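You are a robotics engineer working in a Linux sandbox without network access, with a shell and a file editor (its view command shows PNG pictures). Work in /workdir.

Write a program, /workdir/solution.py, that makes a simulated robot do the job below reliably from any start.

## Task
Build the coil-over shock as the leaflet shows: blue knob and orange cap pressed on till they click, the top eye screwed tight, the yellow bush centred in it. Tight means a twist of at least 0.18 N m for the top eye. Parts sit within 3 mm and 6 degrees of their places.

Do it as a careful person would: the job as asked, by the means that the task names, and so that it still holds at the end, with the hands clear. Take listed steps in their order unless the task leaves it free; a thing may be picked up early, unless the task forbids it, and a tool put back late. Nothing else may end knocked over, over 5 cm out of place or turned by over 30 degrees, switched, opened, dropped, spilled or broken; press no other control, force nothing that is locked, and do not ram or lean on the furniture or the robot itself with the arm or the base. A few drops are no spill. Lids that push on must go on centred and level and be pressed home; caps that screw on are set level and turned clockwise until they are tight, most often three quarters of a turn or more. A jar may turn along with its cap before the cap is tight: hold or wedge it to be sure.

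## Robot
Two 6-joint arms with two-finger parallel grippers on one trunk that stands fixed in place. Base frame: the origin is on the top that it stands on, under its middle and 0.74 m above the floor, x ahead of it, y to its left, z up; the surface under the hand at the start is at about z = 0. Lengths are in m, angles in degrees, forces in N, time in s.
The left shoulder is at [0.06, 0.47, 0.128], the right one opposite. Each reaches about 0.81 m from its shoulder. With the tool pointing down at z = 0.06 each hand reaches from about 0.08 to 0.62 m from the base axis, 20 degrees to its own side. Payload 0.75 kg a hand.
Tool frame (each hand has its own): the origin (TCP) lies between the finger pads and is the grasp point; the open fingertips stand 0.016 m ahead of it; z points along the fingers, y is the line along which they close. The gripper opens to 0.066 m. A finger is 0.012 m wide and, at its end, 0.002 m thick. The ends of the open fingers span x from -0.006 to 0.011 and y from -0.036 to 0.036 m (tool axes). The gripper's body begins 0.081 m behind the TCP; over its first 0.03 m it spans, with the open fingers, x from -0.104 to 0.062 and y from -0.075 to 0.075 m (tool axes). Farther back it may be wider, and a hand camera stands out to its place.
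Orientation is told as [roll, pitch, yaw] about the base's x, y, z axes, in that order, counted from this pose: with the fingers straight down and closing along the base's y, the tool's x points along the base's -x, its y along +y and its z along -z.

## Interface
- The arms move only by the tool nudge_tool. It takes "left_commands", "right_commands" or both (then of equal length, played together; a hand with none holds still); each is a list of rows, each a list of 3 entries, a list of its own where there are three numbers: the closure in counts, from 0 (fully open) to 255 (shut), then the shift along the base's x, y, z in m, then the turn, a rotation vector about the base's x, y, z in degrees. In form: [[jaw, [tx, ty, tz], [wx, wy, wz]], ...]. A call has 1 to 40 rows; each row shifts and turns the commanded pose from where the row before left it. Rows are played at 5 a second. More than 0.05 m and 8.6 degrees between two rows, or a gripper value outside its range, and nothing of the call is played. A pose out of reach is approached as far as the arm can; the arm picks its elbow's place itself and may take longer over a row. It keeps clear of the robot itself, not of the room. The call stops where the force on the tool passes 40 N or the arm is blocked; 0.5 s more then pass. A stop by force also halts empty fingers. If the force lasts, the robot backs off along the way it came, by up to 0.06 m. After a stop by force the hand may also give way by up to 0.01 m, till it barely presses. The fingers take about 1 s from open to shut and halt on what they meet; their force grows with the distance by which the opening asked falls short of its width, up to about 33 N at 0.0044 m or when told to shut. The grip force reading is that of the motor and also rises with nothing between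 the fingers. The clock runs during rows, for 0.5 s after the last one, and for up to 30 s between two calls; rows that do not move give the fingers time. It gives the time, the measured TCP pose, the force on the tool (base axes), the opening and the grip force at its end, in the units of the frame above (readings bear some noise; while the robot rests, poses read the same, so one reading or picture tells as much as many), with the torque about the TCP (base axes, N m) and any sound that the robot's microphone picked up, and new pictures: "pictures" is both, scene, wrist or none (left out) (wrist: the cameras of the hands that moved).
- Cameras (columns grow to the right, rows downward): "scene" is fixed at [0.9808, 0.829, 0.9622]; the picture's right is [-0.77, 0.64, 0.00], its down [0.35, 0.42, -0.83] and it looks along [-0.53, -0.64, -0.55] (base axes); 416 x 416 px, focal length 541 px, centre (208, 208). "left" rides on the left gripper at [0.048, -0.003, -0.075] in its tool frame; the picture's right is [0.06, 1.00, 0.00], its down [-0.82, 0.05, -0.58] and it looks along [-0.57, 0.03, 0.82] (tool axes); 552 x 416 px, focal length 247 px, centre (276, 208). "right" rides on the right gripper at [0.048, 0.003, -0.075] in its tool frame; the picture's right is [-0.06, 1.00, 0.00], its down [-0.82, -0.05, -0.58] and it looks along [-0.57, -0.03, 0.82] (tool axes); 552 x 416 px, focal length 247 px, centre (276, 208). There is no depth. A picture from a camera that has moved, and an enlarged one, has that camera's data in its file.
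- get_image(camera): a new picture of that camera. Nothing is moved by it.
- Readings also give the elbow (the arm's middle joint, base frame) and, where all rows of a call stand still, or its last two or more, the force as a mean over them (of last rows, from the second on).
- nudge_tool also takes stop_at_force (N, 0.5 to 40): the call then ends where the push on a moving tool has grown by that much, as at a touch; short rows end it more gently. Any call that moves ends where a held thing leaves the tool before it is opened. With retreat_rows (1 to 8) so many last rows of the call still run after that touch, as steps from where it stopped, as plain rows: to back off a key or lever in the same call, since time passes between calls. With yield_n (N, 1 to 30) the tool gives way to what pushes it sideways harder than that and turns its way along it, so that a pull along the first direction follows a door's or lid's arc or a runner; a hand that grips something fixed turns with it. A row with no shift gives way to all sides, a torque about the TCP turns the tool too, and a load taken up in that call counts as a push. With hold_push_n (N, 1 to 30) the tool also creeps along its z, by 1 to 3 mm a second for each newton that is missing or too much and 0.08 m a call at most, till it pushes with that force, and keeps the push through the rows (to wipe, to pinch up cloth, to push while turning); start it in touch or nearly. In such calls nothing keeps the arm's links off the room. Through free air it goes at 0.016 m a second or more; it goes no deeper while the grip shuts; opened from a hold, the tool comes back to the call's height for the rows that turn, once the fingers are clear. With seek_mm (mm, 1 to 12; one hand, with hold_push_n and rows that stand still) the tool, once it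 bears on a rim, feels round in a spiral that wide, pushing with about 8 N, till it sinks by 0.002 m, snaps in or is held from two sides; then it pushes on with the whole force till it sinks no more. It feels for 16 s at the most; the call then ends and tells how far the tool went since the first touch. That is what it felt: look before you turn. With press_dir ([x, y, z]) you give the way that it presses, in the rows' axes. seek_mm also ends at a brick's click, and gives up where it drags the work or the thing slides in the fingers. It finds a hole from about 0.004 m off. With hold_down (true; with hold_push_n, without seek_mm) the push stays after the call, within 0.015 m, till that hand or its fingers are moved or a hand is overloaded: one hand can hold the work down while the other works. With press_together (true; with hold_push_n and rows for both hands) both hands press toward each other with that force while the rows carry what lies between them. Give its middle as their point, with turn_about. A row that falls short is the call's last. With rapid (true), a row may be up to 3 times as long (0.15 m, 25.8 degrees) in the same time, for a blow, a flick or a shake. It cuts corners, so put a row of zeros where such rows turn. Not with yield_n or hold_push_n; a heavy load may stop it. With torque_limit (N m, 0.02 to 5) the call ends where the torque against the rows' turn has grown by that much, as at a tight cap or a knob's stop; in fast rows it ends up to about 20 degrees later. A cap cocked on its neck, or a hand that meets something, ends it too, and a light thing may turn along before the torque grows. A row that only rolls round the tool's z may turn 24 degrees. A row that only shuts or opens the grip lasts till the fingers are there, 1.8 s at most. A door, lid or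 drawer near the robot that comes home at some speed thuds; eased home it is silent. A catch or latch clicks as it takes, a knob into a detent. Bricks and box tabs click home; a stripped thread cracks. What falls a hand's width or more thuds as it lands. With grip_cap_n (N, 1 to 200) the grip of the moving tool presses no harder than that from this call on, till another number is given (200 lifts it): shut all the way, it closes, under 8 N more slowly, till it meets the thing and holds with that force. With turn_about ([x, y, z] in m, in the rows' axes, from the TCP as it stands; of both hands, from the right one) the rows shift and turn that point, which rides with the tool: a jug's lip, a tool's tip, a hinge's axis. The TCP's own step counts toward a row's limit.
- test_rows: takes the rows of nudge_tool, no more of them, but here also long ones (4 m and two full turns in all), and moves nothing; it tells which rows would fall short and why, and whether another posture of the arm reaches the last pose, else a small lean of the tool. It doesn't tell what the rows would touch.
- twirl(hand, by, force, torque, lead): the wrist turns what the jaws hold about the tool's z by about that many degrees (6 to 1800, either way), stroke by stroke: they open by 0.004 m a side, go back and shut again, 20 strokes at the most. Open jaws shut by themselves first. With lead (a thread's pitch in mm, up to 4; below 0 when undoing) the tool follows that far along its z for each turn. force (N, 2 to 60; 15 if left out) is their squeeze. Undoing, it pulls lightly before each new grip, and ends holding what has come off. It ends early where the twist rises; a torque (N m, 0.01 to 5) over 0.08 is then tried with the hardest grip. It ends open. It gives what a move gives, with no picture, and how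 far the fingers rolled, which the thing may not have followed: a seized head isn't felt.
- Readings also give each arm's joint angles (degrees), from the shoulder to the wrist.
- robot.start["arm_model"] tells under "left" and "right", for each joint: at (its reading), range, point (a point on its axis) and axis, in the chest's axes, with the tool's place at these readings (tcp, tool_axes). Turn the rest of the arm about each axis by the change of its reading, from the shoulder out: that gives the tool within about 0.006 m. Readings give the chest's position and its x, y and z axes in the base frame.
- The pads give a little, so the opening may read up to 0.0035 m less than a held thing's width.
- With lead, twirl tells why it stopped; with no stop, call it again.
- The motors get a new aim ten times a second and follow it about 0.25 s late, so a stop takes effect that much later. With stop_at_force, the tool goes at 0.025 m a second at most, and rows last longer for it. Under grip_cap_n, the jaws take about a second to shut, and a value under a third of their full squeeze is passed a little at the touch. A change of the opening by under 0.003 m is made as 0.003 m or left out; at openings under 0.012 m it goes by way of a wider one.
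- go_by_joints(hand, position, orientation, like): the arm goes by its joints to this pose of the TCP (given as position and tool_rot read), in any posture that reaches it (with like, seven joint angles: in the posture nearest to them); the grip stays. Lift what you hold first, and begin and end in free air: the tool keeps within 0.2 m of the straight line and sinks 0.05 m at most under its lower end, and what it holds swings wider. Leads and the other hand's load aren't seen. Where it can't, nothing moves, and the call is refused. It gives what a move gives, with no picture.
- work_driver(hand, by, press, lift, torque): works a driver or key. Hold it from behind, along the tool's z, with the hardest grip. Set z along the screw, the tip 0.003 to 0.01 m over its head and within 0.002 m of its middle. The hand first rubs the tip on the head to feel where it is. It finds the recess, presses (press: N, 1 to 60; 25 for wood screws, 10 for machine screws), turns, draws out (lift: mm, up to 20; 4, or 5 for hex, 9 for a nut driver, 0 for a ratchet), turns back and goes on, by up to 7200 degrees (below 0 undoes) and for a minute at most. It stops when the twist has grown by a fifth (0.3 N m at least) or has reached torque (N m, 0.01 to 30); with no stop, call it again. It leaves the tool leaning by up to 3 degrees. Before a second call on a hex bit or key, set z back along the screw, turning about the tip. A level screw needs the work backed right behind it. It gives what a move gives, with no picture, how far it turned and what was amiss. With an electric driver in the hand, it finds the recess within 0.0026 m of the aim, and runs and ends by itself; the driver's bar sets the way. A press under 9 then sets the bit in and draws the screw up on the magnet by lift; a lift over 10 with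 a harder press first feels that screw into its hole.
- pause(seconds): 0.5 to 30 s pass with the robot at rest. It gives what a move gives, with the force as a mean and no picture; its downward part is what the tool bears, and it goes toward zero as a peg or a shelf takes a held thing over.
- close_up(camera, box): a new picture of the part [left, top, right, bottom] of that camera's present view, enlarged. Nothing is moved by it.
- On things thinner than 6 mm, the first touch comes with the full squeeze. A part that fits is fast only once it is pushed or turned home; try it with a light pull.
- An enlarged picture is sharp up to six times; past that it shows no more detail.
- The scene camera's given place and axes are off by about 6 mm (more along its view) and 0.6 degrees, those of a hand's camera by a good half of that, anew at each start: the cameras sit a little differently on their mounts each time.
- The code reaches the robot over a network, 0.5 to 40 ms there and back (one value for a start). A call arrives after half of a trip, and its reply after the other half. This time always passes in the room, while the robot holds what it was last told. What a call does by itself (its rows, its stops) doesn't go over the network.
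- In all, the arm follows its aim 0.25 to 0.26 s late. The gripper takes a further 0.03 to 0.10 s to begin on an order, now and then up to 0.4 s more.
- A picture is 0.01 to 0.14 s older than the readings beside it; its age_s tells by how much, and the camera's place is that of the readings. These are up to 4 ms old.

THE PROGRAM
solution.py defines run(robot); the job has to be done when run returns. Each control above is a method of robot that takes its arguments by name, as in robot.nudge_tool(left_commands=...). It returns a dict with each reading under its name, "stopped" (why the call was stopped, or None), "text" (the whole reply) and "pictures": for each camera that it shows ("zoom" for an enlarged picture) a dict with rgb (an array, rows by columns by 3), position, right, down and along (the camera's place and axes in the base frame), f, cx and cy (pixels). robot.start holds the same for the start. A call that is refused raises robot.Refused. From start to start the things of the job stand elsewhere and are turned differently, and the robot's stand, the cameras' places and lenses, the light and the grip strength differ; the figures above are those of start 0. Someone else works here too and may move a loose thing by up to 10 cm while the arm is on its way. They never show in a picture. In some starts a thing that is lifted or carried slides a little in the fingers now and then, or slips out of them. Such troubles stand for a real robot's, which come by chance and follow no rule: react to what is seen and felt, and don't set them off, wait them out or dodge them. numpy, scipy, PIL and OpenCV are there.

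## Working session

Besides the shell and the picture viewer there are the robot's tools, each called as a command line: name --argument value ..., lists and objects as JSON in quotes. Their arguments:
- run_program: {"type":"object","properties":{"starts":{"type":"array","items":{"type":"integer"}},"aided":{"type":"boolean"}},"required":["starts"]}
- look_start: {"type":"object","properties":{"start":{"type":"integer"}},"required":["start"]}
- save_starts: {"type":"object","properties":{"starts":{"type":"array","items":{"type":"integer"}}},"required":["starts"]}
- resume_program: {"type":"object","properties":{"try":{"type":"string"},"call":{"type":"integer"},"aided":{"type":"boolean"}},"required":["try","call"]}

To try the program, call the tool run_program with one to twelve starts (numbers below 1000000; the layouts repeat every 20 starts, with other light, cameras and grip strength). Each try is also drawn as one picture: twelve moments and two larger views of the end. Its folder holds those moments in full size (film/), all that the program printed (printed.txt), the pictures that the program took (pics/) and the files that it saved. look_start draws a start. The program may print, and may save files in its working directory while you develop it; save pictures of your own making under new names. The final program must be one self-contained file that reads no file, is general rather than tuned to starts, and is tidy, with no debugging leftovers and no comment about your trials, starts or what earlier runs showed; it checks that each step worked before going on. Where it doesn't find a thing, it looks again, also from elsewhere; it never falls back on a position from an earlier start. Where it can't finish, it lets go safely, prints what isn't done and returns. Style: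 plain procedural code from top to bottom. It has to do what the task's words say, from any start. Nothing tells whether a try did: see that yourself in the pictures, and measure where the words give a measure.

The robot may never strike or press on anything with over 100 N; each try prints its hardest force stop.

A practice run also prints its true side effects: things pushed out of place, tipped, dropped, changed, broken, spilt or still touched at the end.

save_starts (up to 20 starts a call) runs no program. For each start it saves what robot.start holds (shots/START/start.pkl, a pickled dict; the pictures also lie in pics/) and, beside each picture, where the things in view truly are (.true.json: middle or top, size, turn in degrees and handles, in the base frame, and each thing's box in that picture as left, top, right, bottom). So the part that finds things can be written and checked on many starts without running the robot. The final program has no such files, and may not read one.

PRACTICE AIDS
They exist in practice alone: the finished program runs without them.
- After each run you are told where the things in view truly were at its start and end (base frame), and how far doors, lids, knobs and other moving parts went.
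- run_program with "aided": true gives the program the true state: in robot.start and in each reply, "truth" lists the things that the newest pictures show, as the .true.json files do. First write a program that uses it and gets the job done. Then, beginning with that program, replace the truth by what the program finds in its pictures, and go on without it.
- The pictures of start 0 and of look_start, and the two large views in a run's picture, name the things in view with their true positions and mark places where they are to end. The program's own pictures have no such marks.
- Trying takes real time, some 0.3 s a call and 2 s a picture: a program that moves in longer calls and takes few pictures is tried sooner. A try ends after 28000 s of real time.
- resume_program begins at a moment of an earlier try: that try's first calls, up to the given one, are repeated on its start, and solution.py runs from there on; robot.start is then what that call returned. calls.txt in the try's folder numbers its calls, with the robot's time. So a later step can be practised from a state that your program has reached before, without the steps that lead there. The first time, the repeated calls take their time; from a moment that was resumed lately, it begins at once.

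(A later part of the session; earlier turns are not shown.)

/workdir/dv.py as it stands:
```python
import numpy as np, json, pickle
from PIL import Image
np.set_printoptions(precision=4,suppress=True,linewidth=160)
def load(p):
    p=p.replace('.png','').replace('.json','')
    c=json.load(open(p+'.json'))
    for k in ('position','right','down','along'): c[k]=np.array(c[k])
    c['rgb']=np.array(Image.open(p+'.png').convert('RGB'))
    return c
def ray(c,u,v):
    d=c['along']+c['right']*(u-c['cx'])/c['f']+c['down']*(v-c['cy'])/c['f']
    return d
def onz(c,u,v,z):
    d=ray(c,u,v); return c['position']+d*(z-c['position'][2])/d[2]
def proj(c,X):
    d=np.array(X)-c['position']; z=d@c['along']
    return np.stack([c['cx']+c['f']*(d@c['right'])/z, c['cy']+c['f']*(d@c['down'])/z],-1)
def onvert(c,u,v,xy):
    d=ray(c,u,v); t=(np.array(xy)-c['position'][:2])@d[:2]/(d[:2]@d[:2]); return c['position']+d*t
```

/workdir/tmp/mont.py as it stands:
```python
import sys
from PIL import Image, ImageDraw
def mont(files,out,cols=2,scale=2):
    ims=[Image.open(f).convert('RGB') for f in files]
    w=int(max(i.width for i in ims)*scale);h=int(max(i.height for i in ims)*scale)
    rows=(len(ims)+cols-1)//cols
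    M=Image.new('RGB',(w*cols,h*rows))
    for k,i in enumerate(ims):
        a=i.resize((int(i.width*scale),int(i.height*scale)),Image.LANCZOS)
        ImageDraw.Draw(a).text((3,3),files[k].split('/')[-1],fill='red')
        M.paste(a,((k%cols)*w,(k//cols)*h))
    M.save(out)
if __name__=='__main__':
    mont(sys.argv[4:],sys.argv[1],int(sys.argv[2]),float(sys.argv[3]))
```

View /workdir/tmp/a.png

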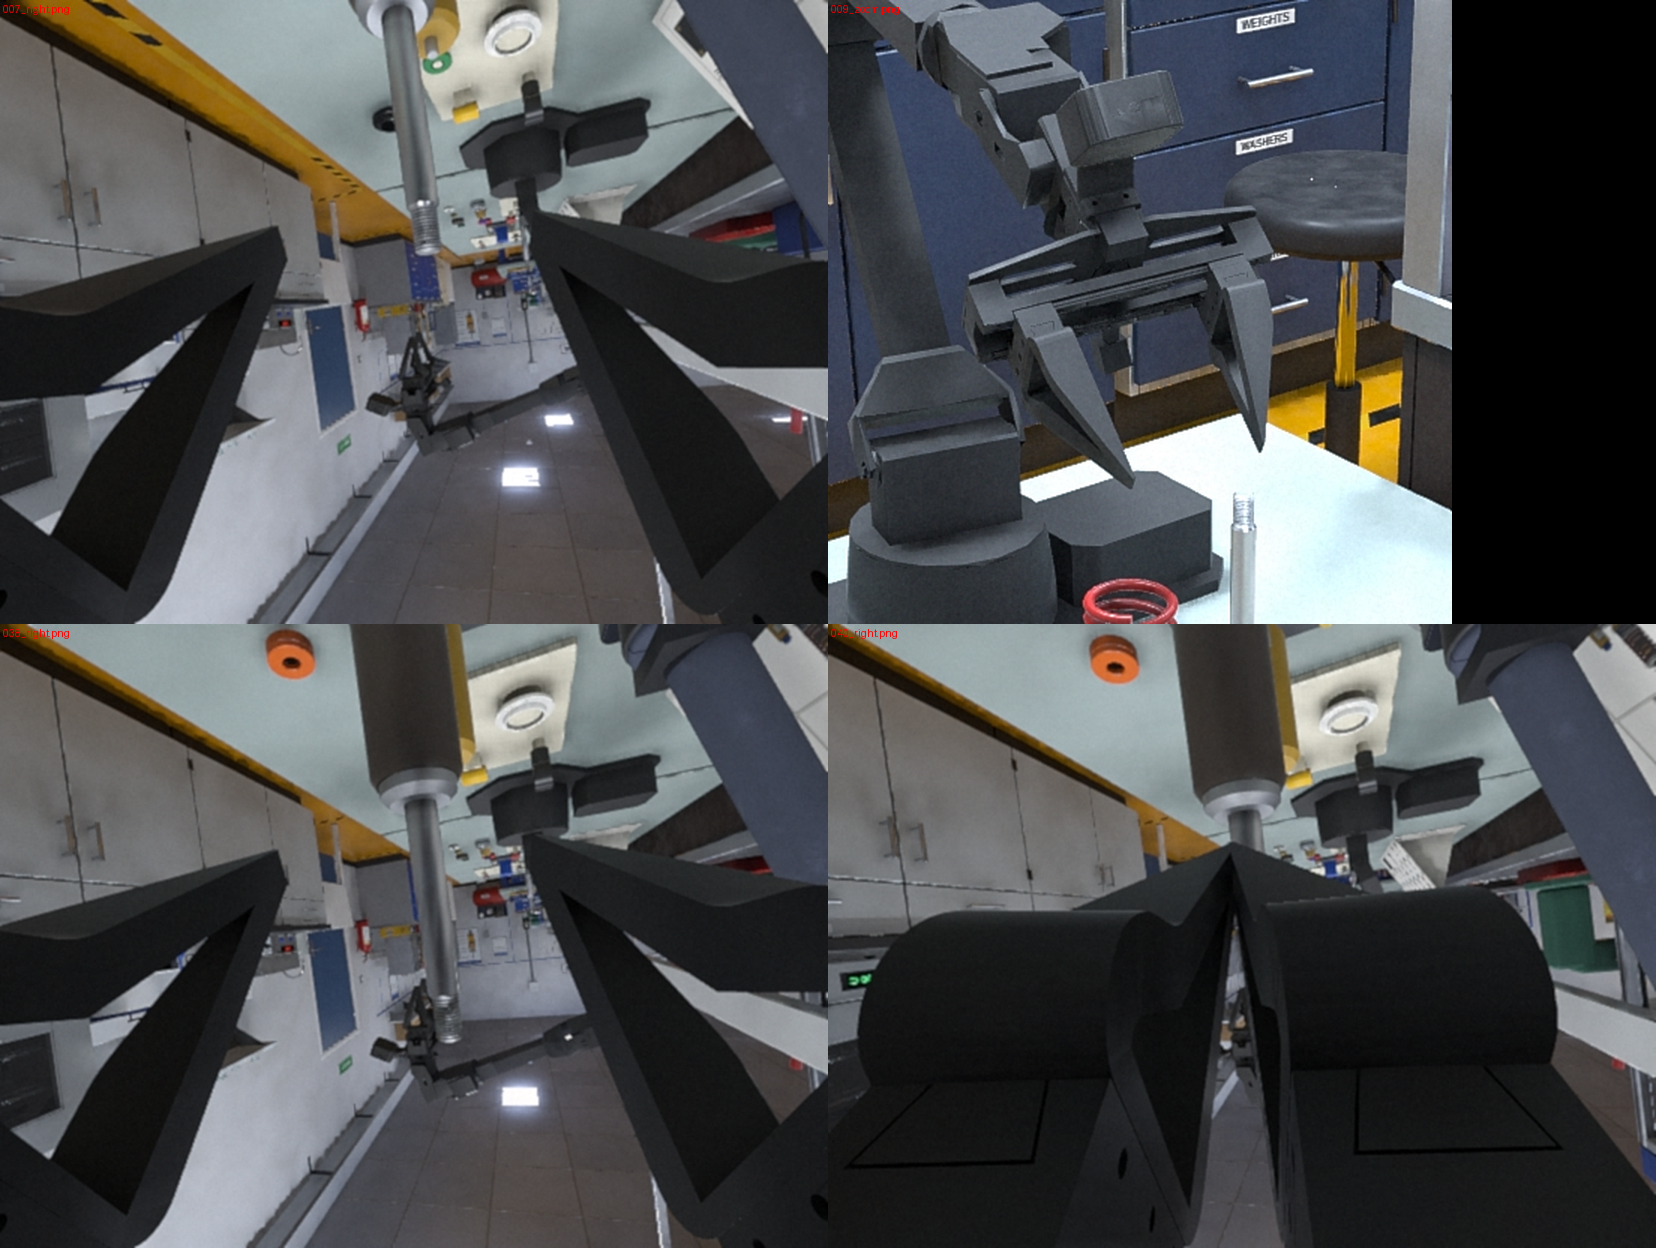

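```bash
cd /workdir
cat > core.py <<'E'
import numpy as np, cv2
from scipy.spatial.transform import Rotation
np.set_printoptions(precision=4,suppress=True,linewidth=170)
SHOULDER={'left':np.array([0.06,0.47,0.128]),'right':np.array([0.06,-0.47,0.128])}
SIGN={'left':np.array([-1,1,1,-1,1,-1.]),'right':np.ones(6)}
UPPER=np.array([0.06,0,0.3]); FORE=0.3; HAND=0.1997
def rot(v): return Rotation.from_rotvec(v).as_matrix()
def rotvec(R): return Rotation.from_matrix(R).as_rotvec()
def rz(a): c,s=np.cos(a),np.sin(a); return np.array([[c,-s,0],[s,c,0],[0,0,1.]])
def ry(a): c,s=np.cos(a),np.sin(a); return np.array([[c,0,s],[0,1.,0],[-s,0,c]])
def chain(h,q):
    R1=rz(q[0]); R2=R1@ry(q[1]); s=SHOULDER[h]; e=s+R2@UPPER; R3=R2@ry(q[2]); w=e+FORE*R3[:,2]
    R4=R3@rz(q[3]); R5=R4@ry(q[4]); R6=R5@rz(q[5]); p=w+HAND*R6[:,2]
    return p,R6,np.array([s,s,e,w,w,w]),np.array([R1[:,2],R2[:,1],R3[:,1],R3[:,2],R5[:,1],R6[:,2]])
def fk(h,q): return chain(h,q)[:2]
def planar(h,p,tilt,roll=0.):
    d=np.array(p)-SHOULDER[h]; r=np.hypot(d[0],d[1])-HAND*np.sin(tilt); z=d[2]+HAND*np.cos(tilt)
    U=np.hypot(UPPER[0],UPPER[2]); off=np.arctan2(UPPER[0],UPPER[2]); D=np.hypot(r,z)
    c=(D*D-U*U-FORE**2)/(2*U*FORE)
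    if abs(c)>1: return None
    b=np.arccos(c); a=np.arctan2(r,z)-np.arctan2(FORE*np.sin(b),U+FORE*np.cos(b))
    q2=a-off; q3=b+off
    return np.array([np.arctan2(d[1],d[0]),q2,q3,0,np.pi-tilt-q2-q3,roll])
def rd(r,h):
    q=np.radians(np.delete(r[h+'_joint angles'],2))*SIGN[h]
    return np.array(r[h+'_position']),Rotation.from_euler('xyz',r[h+'_tool_rot'],degrees=True).as_matrix()@np.diag([-1.,1,-1]),q
def refine_q(h,p,R,q):
    q0=q.copy()
    for _ in range(2):
        P,Rq,O,A=chain(h,q)
        J=np.vstack([np.cross(A,P-O).T/1e-4,A.T/1e-3,np.eye(6)/1e-3]); e=np.r_[(p-P)/1e-4,rotvec(R@Rq.T)/1e-3,(q0-q)/1e-3]
        q=q+np.linalg.lstsq(J,e,rcond=None)[0]
    return q
class Arm:
    def __init__(s,robot,h):
        s.r=robot;s.h=h;s.last=robot.start;s.jaw=0
        s.p,s.R,q=rd(robot.start,h); s.q=refine_q(h,s.p,s.R,q)
    def meas(s): return refine_q(s.h,*rd(s.last,s.h))
    def sync(s,q):
        p,R=fk(s.h,q); rpy=Rotation.from_matrix(R@np.diag([-1.,1,-1])).as_euler('xyz',degrees=True)
        s.last=s.r.go_by_joints(hand=s.h,position=p.tolist(),orientation=rpy.tolist(),like=np.insert(np.degrees(q*SIGN[s.h]),2,0).tolist()); s.p,s.R,s.q=p,R,q.copy()
    def play(s,qs,**kw):
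        rows=[]
        for q in qs:
            p,R=fk(s.h,q); rows.append([s.jaw,(p-s.p).tolist(),np.degrees(rotvec(R@s.R.T)).tolist()]); s.p,s.R,s.q=p,R,q.copy()
        for i in range(0,len(rows),40): s.last=s.r.nudge_tool(**{s.h+'_commands':rows[i:i+40]},**kw)
        return s.last
    def path(s,q,step=0.03,q0=None):
        q0=s.q if q0 is None else q0
        n=1
        while True:
            qs=[q0+(q-q0)*i/n for i in range(n+1)]; F=[fk(s.h,x) for x in qs]
            if all(np.linalg.norm(a[0]-b[0])<step and np.linalg.norm(rotvec(a[1]@b[1].T))<0.13 for a,b in zip(F,F[1:])): return qs[1:]
            n+=1
E
cat > solution.py <<'E'
import sys,time,pickle; sys.path.insert(0,'/workdir')
from core import *
def run(robot):
    log=[]
    for h in ('right','left'):
        A=Arm(robot,h); sg=1 if h=='right' else -1
        p,R,q=rd(robot.start,h); print('fk err',fk(h,q)[0]-p)
        for (P,t) in (([0.28,-0.15*sg,0.28],55),([0.3,-0.25*sg,0.15],0),([0.28,-0.02*sg,0.2],40)):
            q0=planar(h,P,np.radians(t)); t0=A.last['time_s']
            A.play(A.path(q0)); A.sync(q0); print(h,'q0',np.degrees(q0).round(1),A.last['time_s']-t0,'e',np.degrees(A.meas()-q0).round(2))
            pat=np.radians([1,1,-1,0,1,1])
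            for amp in (2,-2):
                A.play([q0+pat*amp*1.5,q0+pat*amp*1.5,q0+pat*amp,q0+pat*amp*.5,q0]); e=np.degrees(A.meas()-A.q); print(' from',amp,e.round(2),A.last[h+'_ft_force'],A.last[h+'_ft_torque'])
                A.last=robot.pause(seconds=2); print('    +2s',np.degrees(A.meas()-A.q).round(2),A.last[h+'_mean force'])
            pat=np.radians([0.5,1,-1,0,0.7,0.7])
            for amp in (2,-2):
                qs=[q0+pat*amp]*2+[q0]
                for k,a in enumerate(np.linspace(1.1,0.2,8)): qs+=[q0+pat*a*(-1)**k]*2
                A.play(qs+[q0]); e=np.degrees(A.meas()-A.q); print(' dither',amp,e.round(2),(fk(h,A.meas())[0]-A.p)*1000,A.last[h+'_ft_force'])
        A.play(A.path(planar(h,[0.3,-0.47*sg,0.3],0)))
E
```

```text
(no output)
```

run_program --starts '[10]'

```text
start 10: the program ran to its end; ended at 131 s after 50 calls; force stops 0; side effects: none; picture: runs/007_start10/film.png
truly, at the start (base frame, m): preload ring middle [0.255, -0.313, 0.006], turned 120.0 degrees; thrust seat middle [0.072, 0.159, 0.027], turned 93.0 degrees; helper spring middle [0.141, -0.196, 0.014], turned 124.0 degrees; spring coupler middle [0.233, 0.272, 0.009], turned 73.0 degrees; travel packer middle [0.148, 0.163, 0.025], turned 93.0 degrees; bump cone middle [0.192, -0.404, 0.015], turned 76.0 degrees; main spring middle [0.053, -0.286, 0.051], turned 54.0 degrees; top perch middle [0.283, -0.181, 0.007], turned 87.0 degrees; eye bush middle [0.132, 0.262, 0.032], turned 93.0 degrees; body cap middle [0.237, 0.025, 0.006], turned 117.0 degrees; top eye middle [0.052, 0.258, 0.046], turned 93.0 degrees; adjuster knob middle [0.141, -0.297, 0.008], turned 75.0 degrees
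truly, at the end (base frame, m): preload ring middle [0.255, -0.313, 0.006], turned 120.0 degrees; thrust seat middle [0.072, 0.159, 0.027], turned 93.0 degrees; helper spring middle [0.141, -0.196, 0.014], turned 124.0 degrees; spring coupler middle [0.233, 0.272, 0.009], turned 73.0 degrees; travel packer middle [0.148, 0.163, 0.025], turned 93.0 degrees; bump cone middle [0.192, -0.404, 0.015], turned 76.0 degrees; main spring middle [0.053, -0.286, 0.051], turned 54.0 degrees; top perch middle [0.283, -0.181, 0.007], turned 87.0 degrees; eye bush middle [0.132, 0.262, 0.032], turned 93.0 degrees; body cap middle [0.237, 0.025, 0.006], turned 117.0 degrees; top eye middle [0.052, 0.258, 0.046], turned 93.0 degrees; adjuster knob middle [0.141, -0.297, 0.008], turned 75.0 degrees; spring board middle [0.099, 0.211, 0.014], turned 93.0 degrees
 -0.17] [-1.1407 -1.3474 -7.1907] [-1.4, -1.7, -1.9]
 dither -2 [-0.1   0.86  0.43  0.   -0.01 -0.2 ] [-0.932  -1.6448 -7.0103] [-1.9, -1.2, -3.3]
right q0 [63.9  4.  99.5  0.  36.5  0. ] 3.0 e [-0.14  0.37  0.66  0.01  0.62  0.13]
 from 2 [ 0.25  2.16 -0.25 -0.28  0.73  0.43] [4.7, 9.7, 1.6] [-0.26, 0.04, 0.01]
    +2s [ 0.17  2.07 -0.01 -0.17  0.52  0.21] [3.68, 9.01, 1.53]
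 from -2 [-0.14  0.11  0.95 -0.19 -0.09 -0.09] [-3.7, -8.4, -3.1] [0.23, -0.07, 0.01]
    +2s [-0.07  0.17  0.76 -0.28  0.03  0.02] [-2.85, -7.4, -2.75]
 dither 2 [-0.04  1.36  0.33  0.14  0.19 -0.28] [ -0.0825  -0.2658 -14.6796] [1.1, 4.0, 1.4]
 dither -2 [-0.    1.11  0.23 -0.08  0.41  0.01] [ -0.1531  -0.7542 -12.2999] [0.2, 0.4, -0.1]
fk err [ 0.0004 -0.0002 -0.0002]
left q0 [-55.5 -25.3 121.1   0.   29.2   0. ] 69.0 e [ 0.02  1.19  0.07 -0.52  0.01  0.49]
 from 2 [ 0.18  1.68 -0.2   0.09  0.55  0.18] [5.4, -5.8, 2.5] [0.16, 0.12, -0.03]
    +2s [ 0.15  1.56 -0.06  0.09  0.42  0.2 ] [4.53, -5.63, 2.43]
 from -2 [ 0.05 -0.15  1.   -0.29 -0.28 -0.  ] [-3.1, 4.7, -4.1] [-0.17, -0.13, 0.0]
    +2s [ 0.03 -0.07  0.77 -0.3  -0.08  0.08] [-3.54, 4.51, -3.79]
 dither 2 [ 0.    0.63  0.19 -0.13  0.48  0.08] [-0.0973 -0.243  -7.1527] [-0.2, -1.0, -1.0]
 dither -2 [ 0.22  0.75  0.32 -0.82  0.31  0.87] [ 0.326  -0.3335 -8.5503] [-0.9, -0.5, -1.5]
left q0 [-42.5  -4.4 110.2   0.   74.1   0. ] 2.799999999999997 e [-0.02  0.2   0.42 -0.08  0.11 -0.1 ]
 from 2 [ 0.14  1.89 -0.11 -0.01  0.27 -0.13] [6.7, -4.9, 1.3] [0.09, 0.18, 0.01]
    +2s [-0.03  1.7   0.09  0.01  0.16 -0.22] [6.71, -5.36, 0.28]
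 from -2 [-0.19 -0.3   0.93  0.   -0.24 -0.1 ] [-6.3, 4.6, -2.7] [-0.13, -0.14, 0.02]
    +2s [-0.03 -0.04  0.58  0.01  0.08 -0.12] [-5.24, 4.33, -2.39]
 dither 2 [ 0.02  1.02  0.3  -0.09  0.14  0.12] [-1.377   0.9641 -7.285 ] [1.1, -1.7, 0.2]
 dither -2 [-0.11  0.86  0.28  0.08 -0.04  0.08] [-0.9772  0.413  -6.2975] [-1.7, 1.0, -1.3]
left q0 [-63.9   4.   99.5   0.   36.5   0. ] 3.0 e [-0.05  0.26  0.46  0.41  0.82 -0.4 ]
 from 2 [ 0.3   2.27 -0.09 -0.39  0.44  0.59] [4.6, -8.4, 1.1] [0.23, 0.03, 0.0]
    +2s [ 0.28  2.15  0.03 -0.42  0.39  0.6 ] [4.44, -8.41, 0.43]
 from -2 [-0.13  0.09  0.72 -0.21  0.12  0.07] [-3.9, 6.9, -3.2] [-0.19, -0.04, 0.02]
    +2s [-0.05  0.18  0.54 -0.21  0.22  0.1 ] [-3.91, 6.99, -2.22]
 dither 2 [ 0.05  1.18  0.35 -0.05  0.13  0.16] [  0.1413   0.5167 -13.1084] [0.3, 0.8, -2.6]
 dither -2 [-0.01  0.98  0.37 -0.18  0.13 -0.03] [ -0.745    0.4068 -11.5942] [0.8, -3.5, 1.7]
```

```bash
cd /workdir; cat runs/007_start10/printed.txt
```

```text
fk err [0.0003 0.0003 0.0001]
right q0 [ 55.5 -25.3 121.1   0.   29.2   0. ] 3.5 e [-0.34  0.69  0.09  0.93  0.14 -1.09]
 from 2 [ 0.28  1.41 -0.4  -0.31  0.83  0.42] [3.2, 6.6, 4.1] [-0.19, 0.15, 0.0]
    +2s [ 0.23  1.26 -0.17 -0.37  0.76  0.42] [3.68, 5.57, 3.36]
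 from -2 [-0.23 -0.04  1.02 -0.12 -0.3  -0.09] [-3.9, -5.1, -4.2] [0.16, -0.19, 0.03]
    +2s [-0.12  0.01  0.84 -0.1  -0.2  -0.1 ] [-2.49, -4.67, -4.34]
 dither 2 [ 0.    0.74  0.44  0.14  0.25 -0.16] [-0.0717  0.3521 -9.2683] [0.2, 1.5, -0.2]
 dither -2 [-0.09  0.8   0.41  0.19  0.23 -0.3 ] [ 0.5473  0.2486 -9.3781] [1.6, 0.3, 0.1]
right q0 [ 42.5  -4.4 110.2   0.   74.1   0. ] 2.799999999999997 e [ 0.09  0.1   0.66  0.   -0.18 -0.2 ]
 from 2 [ 0.31  1.8  -0.22 -0.08  0.4   0.22] [6.8, 6.7, 2.3] [-0.13, 0.17, -0.06]
    +2s [ 0.26  1.73 -0.13 -0.11  0.37  0.2 ] [4.67, 5.32, 1.07]
 from -2 [-0.17  0.16  0.79 -0.01 -0.24 -0.08] [-4.6, -4.6, -3.6] [0.2, -0.16, 0.01]
    +2s [-0.1   0.25  0.61 -0.09 -0.13  0.02] [-4.85, -5.09, -2.98]
 dither 2 [-0.04  0.89  0.43  0.   -0.03 -0.17] [-1.1407 -1.3474 -7.1907] [-1.4, -1.7, -1.9]
 dither -2 [-0.1   0.86  0.43  0.   -0.01 -0.2 ] [-0.932  -1.6448 -7.0103] [-1.9, -1.2, -3.3]
right q0 [63.9  4.  99.5  0.  36.5  0. ] 3.0 e [-0.14  0.37  0.66  0.01  0.62  0.13]
 from 2 [ 0.25  2.16 -0.25 -0.28  0.73  0.43] [4.7, 9.7, 1.6] [-0.26, 0.04, 0.01]
    +2s [ 0.17  2.07 -0.01 -0.17  0.52  0.21] [3.68, 9.01, 1.53]
 from -2 [-0.14  0.11  0.95 -0.19 -0.09 -0.09] [-3.7, -8.4, -3.1] [0.23, -0.07, 0.01]
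    +2s [-0.07  0.17  0.76 -0.28  0.03  0.02] [-2.85, -7.4, -2.75]
 dither 2 [-0.04  1.36  0.33  0.14  0.19 -0.28] [ -0.0825  -0.2658 -14.6796] [1.1, 4.0, 1.4]
 dither -2 [-0.    1.11  0.23 -0.08  0.41  0.01] [ -0.1531  -0.7542 -12.2999] [0.2, 0.4, -0.1]
fk err [ 0.0004 -0.0002 -0.0002]
left q0 [-55.5 -25.3 121.1   0.   29.2   0. ] 69.0 e [ 0.02  1.19  0.07 -0.52  0.01  0.49]
 from 2 [ 0.18  1.68 -0.2   0.09  0.55  0.18] [5.4, -5.8, 2.5] [0.16, 0.12, -0.03]
    +2s [ 0.15  1.56 -0.06  0.09  0.42  0.2 ] [4.53, -5.63, 2.43]
 from -2 [ 0.05 -0.15  1.   -0.29 -0.28 -0.  ] [-3.1, 4.7, -4.1] [-0.17, -0.13, 0.0]
    +2s [ 0.03 -0.07  0.77 -0.3  -0.08  0.08] [-3.54, 4.51, -3.79]
 dither 2 [ 0.    0.63  0.19 -0.13  0.48  0.08] [-0.0973 -0.243  -7.1527] [-0.2, -1.0, -1.0]
 dither -2 [ 0.22  0.75  0.32 -0.82  0.31  0.87] [ 0.326  -0.3335 -8.5503] [-0.9, -0.5, -1.5]
left q0 [-42.5  -4.4 110.2   0.   74.1   0. ] 2.799999999999997 e [-0.02  0.2   0.42 -0.08  0.11 -0.1 ]
 from 2 [ 0.14  1.89 -0.11 -0.01  0.27 -0.13] [6.7, -4.9, 1.3] [0.09, 0.18, 0.01]
    +2s [-0.03  1.7   0.09  0.01  0.16 -0.22] [6.71, -5.36, 0.28]
 from -2 [-0.19 -0.3   0.93  0.   -0.24 -0.1 ] [-6.3, 4.6, -2.7] [-0.13, -0.14, 0.02]
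    +2s [-0.03 -0.04  0.58  0.01  0.08 -0.12] [-5.24, 4.33, -2.39]
 dither 2 [ 0.02  1.02  0.3  -0.09  0.14  0.12] [-1.377   0.9641 -7.285 ] [1.1, -1.7, 0.2]
 dither -2 [-0.11  0.86  0.28  0.08 -0.04  0.08] [-0.9772  0.413  -6.2975] [-1.7, 1.0, -1.3]
left q0 [-63.9   4.   99.5   0.   36.5   0. ] 3.0 e [-0.05  0.26  0.46  0.41  0.82 -0.4 ]
 from 2 [ 0.3   2.27 -0.09 -0.39  0.44  0.59] [4.6, -8.4, 1.1] [0.23, 0.03, 0.0]
    +2s [ 0.28  2.15  0.03 -0.42  0.39  0.6 ] [4.44, -8.41, 0.43]
 from -2 [-0.13  0.09  0.72 -0.21  0.12  0.07] [-3.9, 6.9, -3.2] [-0.19, -0.04, 0.02]
    +2s [-0.05  0.18  0.54 -0.21  0.22  0.1 ] [-3.91, 6.99, -2.22]
 dither 2 [ 0.05  1.18  0.35 -0.05  0.13  0.16] [  0.1413   0.5167 -13.1084] [0.3, 0.8, -2.6]
 dither -2 [-0.01  0.98  0.37 -0.18  0.13 -0.03] [ -0.745    0.4068 -11.5942] [0.8, -3.5, 1.7]
```

```bash
cd /workdir; cat > solution.py <<'E'
import sys,time,pickle; sys.path.insert(0,'/workdir')
from core import *
def proj(c,X):
    d=np.array(X)-c['position']; z=d@c['along']
    return c['cx']+c['f']*(d@c['right'])/z, c['cy']+c['f']*(d@c['down'])/z,z
def run(robot):
    T={t['name']:np.array(t['centre']) for t in robot.start['truth']}
    A={h:Arm(robot,h) for h in ('left','right')}; out={}
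    def go(h,P,t):
        q=planar(h,P,np.radians(t)); q=q-np.radians([0,1,.4,0,.2,0]); a=A[h]
        return a.play(a.path(q,0.04)+[q],pictures='none')
    def shot(h,name,X,rad):
        c=robot.get_image(camera=h)['pictures'][h]; u,v,z=proj(c,X); w=rad*c['f']/z+16
        box=[max(0,u-w*1.33),max(0,v-w),min(552,u+w*1.33),min(416,v+w)]
        zz=robot.close_up(camera=h,box=box)['pictures']['zoom']; out[name]=(h,c,zz,A[h].last['text'],X)
    post=np.array([0.135,-0.088,0])
    def back(h,X,d):
        u=X-SHOULDER[h];u[2]=0;u/=np.linalg.norm(u); return X-u*d
    for z,zz in ((0.26,0.245),(0.18,0.168),(0.125,0.085)):
        go('right',back('right',post,0.04)+[0,0,z],55); shot('right','post%d'%(z*1000),post+[0,0,zz],0.025)
    go('right',back('right',post,0.06)+[0,0,0.25],20)
    for n in ('helper spring','top perch','preload ring','adjuster knob','bump cone'):
        X=T[n]; P=back('right',X,0.0); P[2]=0.06
        if n in('adjuster knob','bump cone'): P[2]=0.08
        go('right',P+[0,0,0.12],0); go('right',P,0); shot('right',n,X,0.03 if 'knob' not in n else 0.015); go('right',P+[0,0,0.12],0)
    X=T['top perch'];P=back('right',X,0.045);P[2]=0.03;go('right',P+[0,0,0.12],50); go('right',P,50); shot('right','perch side',X,0.03);go('right',P+[0,0,0.12],50)
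    go('right',[0.3,-0.4,0.3],0)
    res=np.array([0.135,-0.003,0])
    go('left',back('left',res,0.04)+[0,0,0.2],55);go('left',back('left',res,0.04)+[0,0,0.15],55); shot('left','res',res+[0,0,0.115],0.022)
    go('left',[0.2,0.25,0.25],0)
    for n in ('body cap','travel packer','thrust seat','spring coupler','eye bush','top eye'):
        X=T[n]; P=X.copy(); P[2]+=0.055
        if n=='thrust seat': P[2]=0.1
        go('left',P+[0,0,0.1],0); go('left',P,0); shot('left',n,X,0.03 if n[0] in 's' or 'seat' in n else 0.022); go('left',P+[0,0,0.1],0)
    X=T['spring coupler'];P=back('left',X,0.01);P[2]=0.045;go('left',P+[0,0,0.12],45); go('left',P,45); shot('left','coupler side',X,0.03);go('left',P+[0,0,0.12],45)
    pickle.dump(out,open('out.pkl','wb'))
E
```

```text
(no output)
```

run_program --starts '[10]' --aided true

```text
start 10: the program ran to its end; ended at 77 s after 81 calls; force stops 0; side effects: none; picture: runs/008_start10/film.png
truly, at the start (base frame, m): preload ring middle [0.255, -0.313, 0.006], turned 120.0 degrees; thrust seat middle [0.072, 0.159, 0.027], turned 93.0 degrees; helper spring middle [0.141, -0.196, 0.014], turned 124.0 degrees; spring coupler middle [0.233, 0.272, 0.009], turned 73.0 degrees; travel packer middle [0.148, 0.163, 0.025], turned 93.0 degrees; bump cone middle [0.192, -0.404, 0.015], turned 76.0 degrees; main spring middle [0.053, -0.286, 0.051], turned 54.0 degrees; top perch middle [0.283, -0.181, 0.007], turned 87.0 degrees; eye bush middle [0.132, 0.262, 0.032], turned 93.0 degrees; body cap middle [0.237, 0.025, 0.006], turned 117.0 degrees; top eye middle [0.052, 0.258, 0.046], turned 93.0 degrees; adjuster knob middle [0.141, -0.297, 0.008], turned 75.0 degrees
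truly, at the end (base frame, m): preload ring middle [0.255, -0.313, 0.006], turned 120.0 degrees; thrust seat middle [0.072, 0.159, 0.027], turned 93.0 degrees; helper spring middle [0.141, -0.196, 0.014], turned 124.0 degrees; spring coupler middle [0.233, 0.272, 0.009], turned 73.0 degrees; travel packer middle [0.148, 0.163, 0.025], turned 93.0 degrees; bump cone middle [0.192, -0.404, 0.015], turned 76.0 degrees; main spring middle [0.053, -0.286, 0.051], turned 54.0 degrees; top perch middle [0.283, -0.181, 0.007], turned 87.0 degrees; eye bush middle [0.132, 0.262, 0.032], turned 93.0 degrees; body cap middle [0.237, 0.025, 0.006], turned 117.0 degrees; adjuster knob middle [0.141, -0.297, 0.008], turned 75.0 degrees; spring board middle [0.099, 0.211, 0.014], turned 93.0 degrees
```

```bash
cd /workdir; python3 tmp/mont.py tmp/a.png 4 0.8 runs/008_start10/pics/*zoom.png
```

```text
(no output)
```

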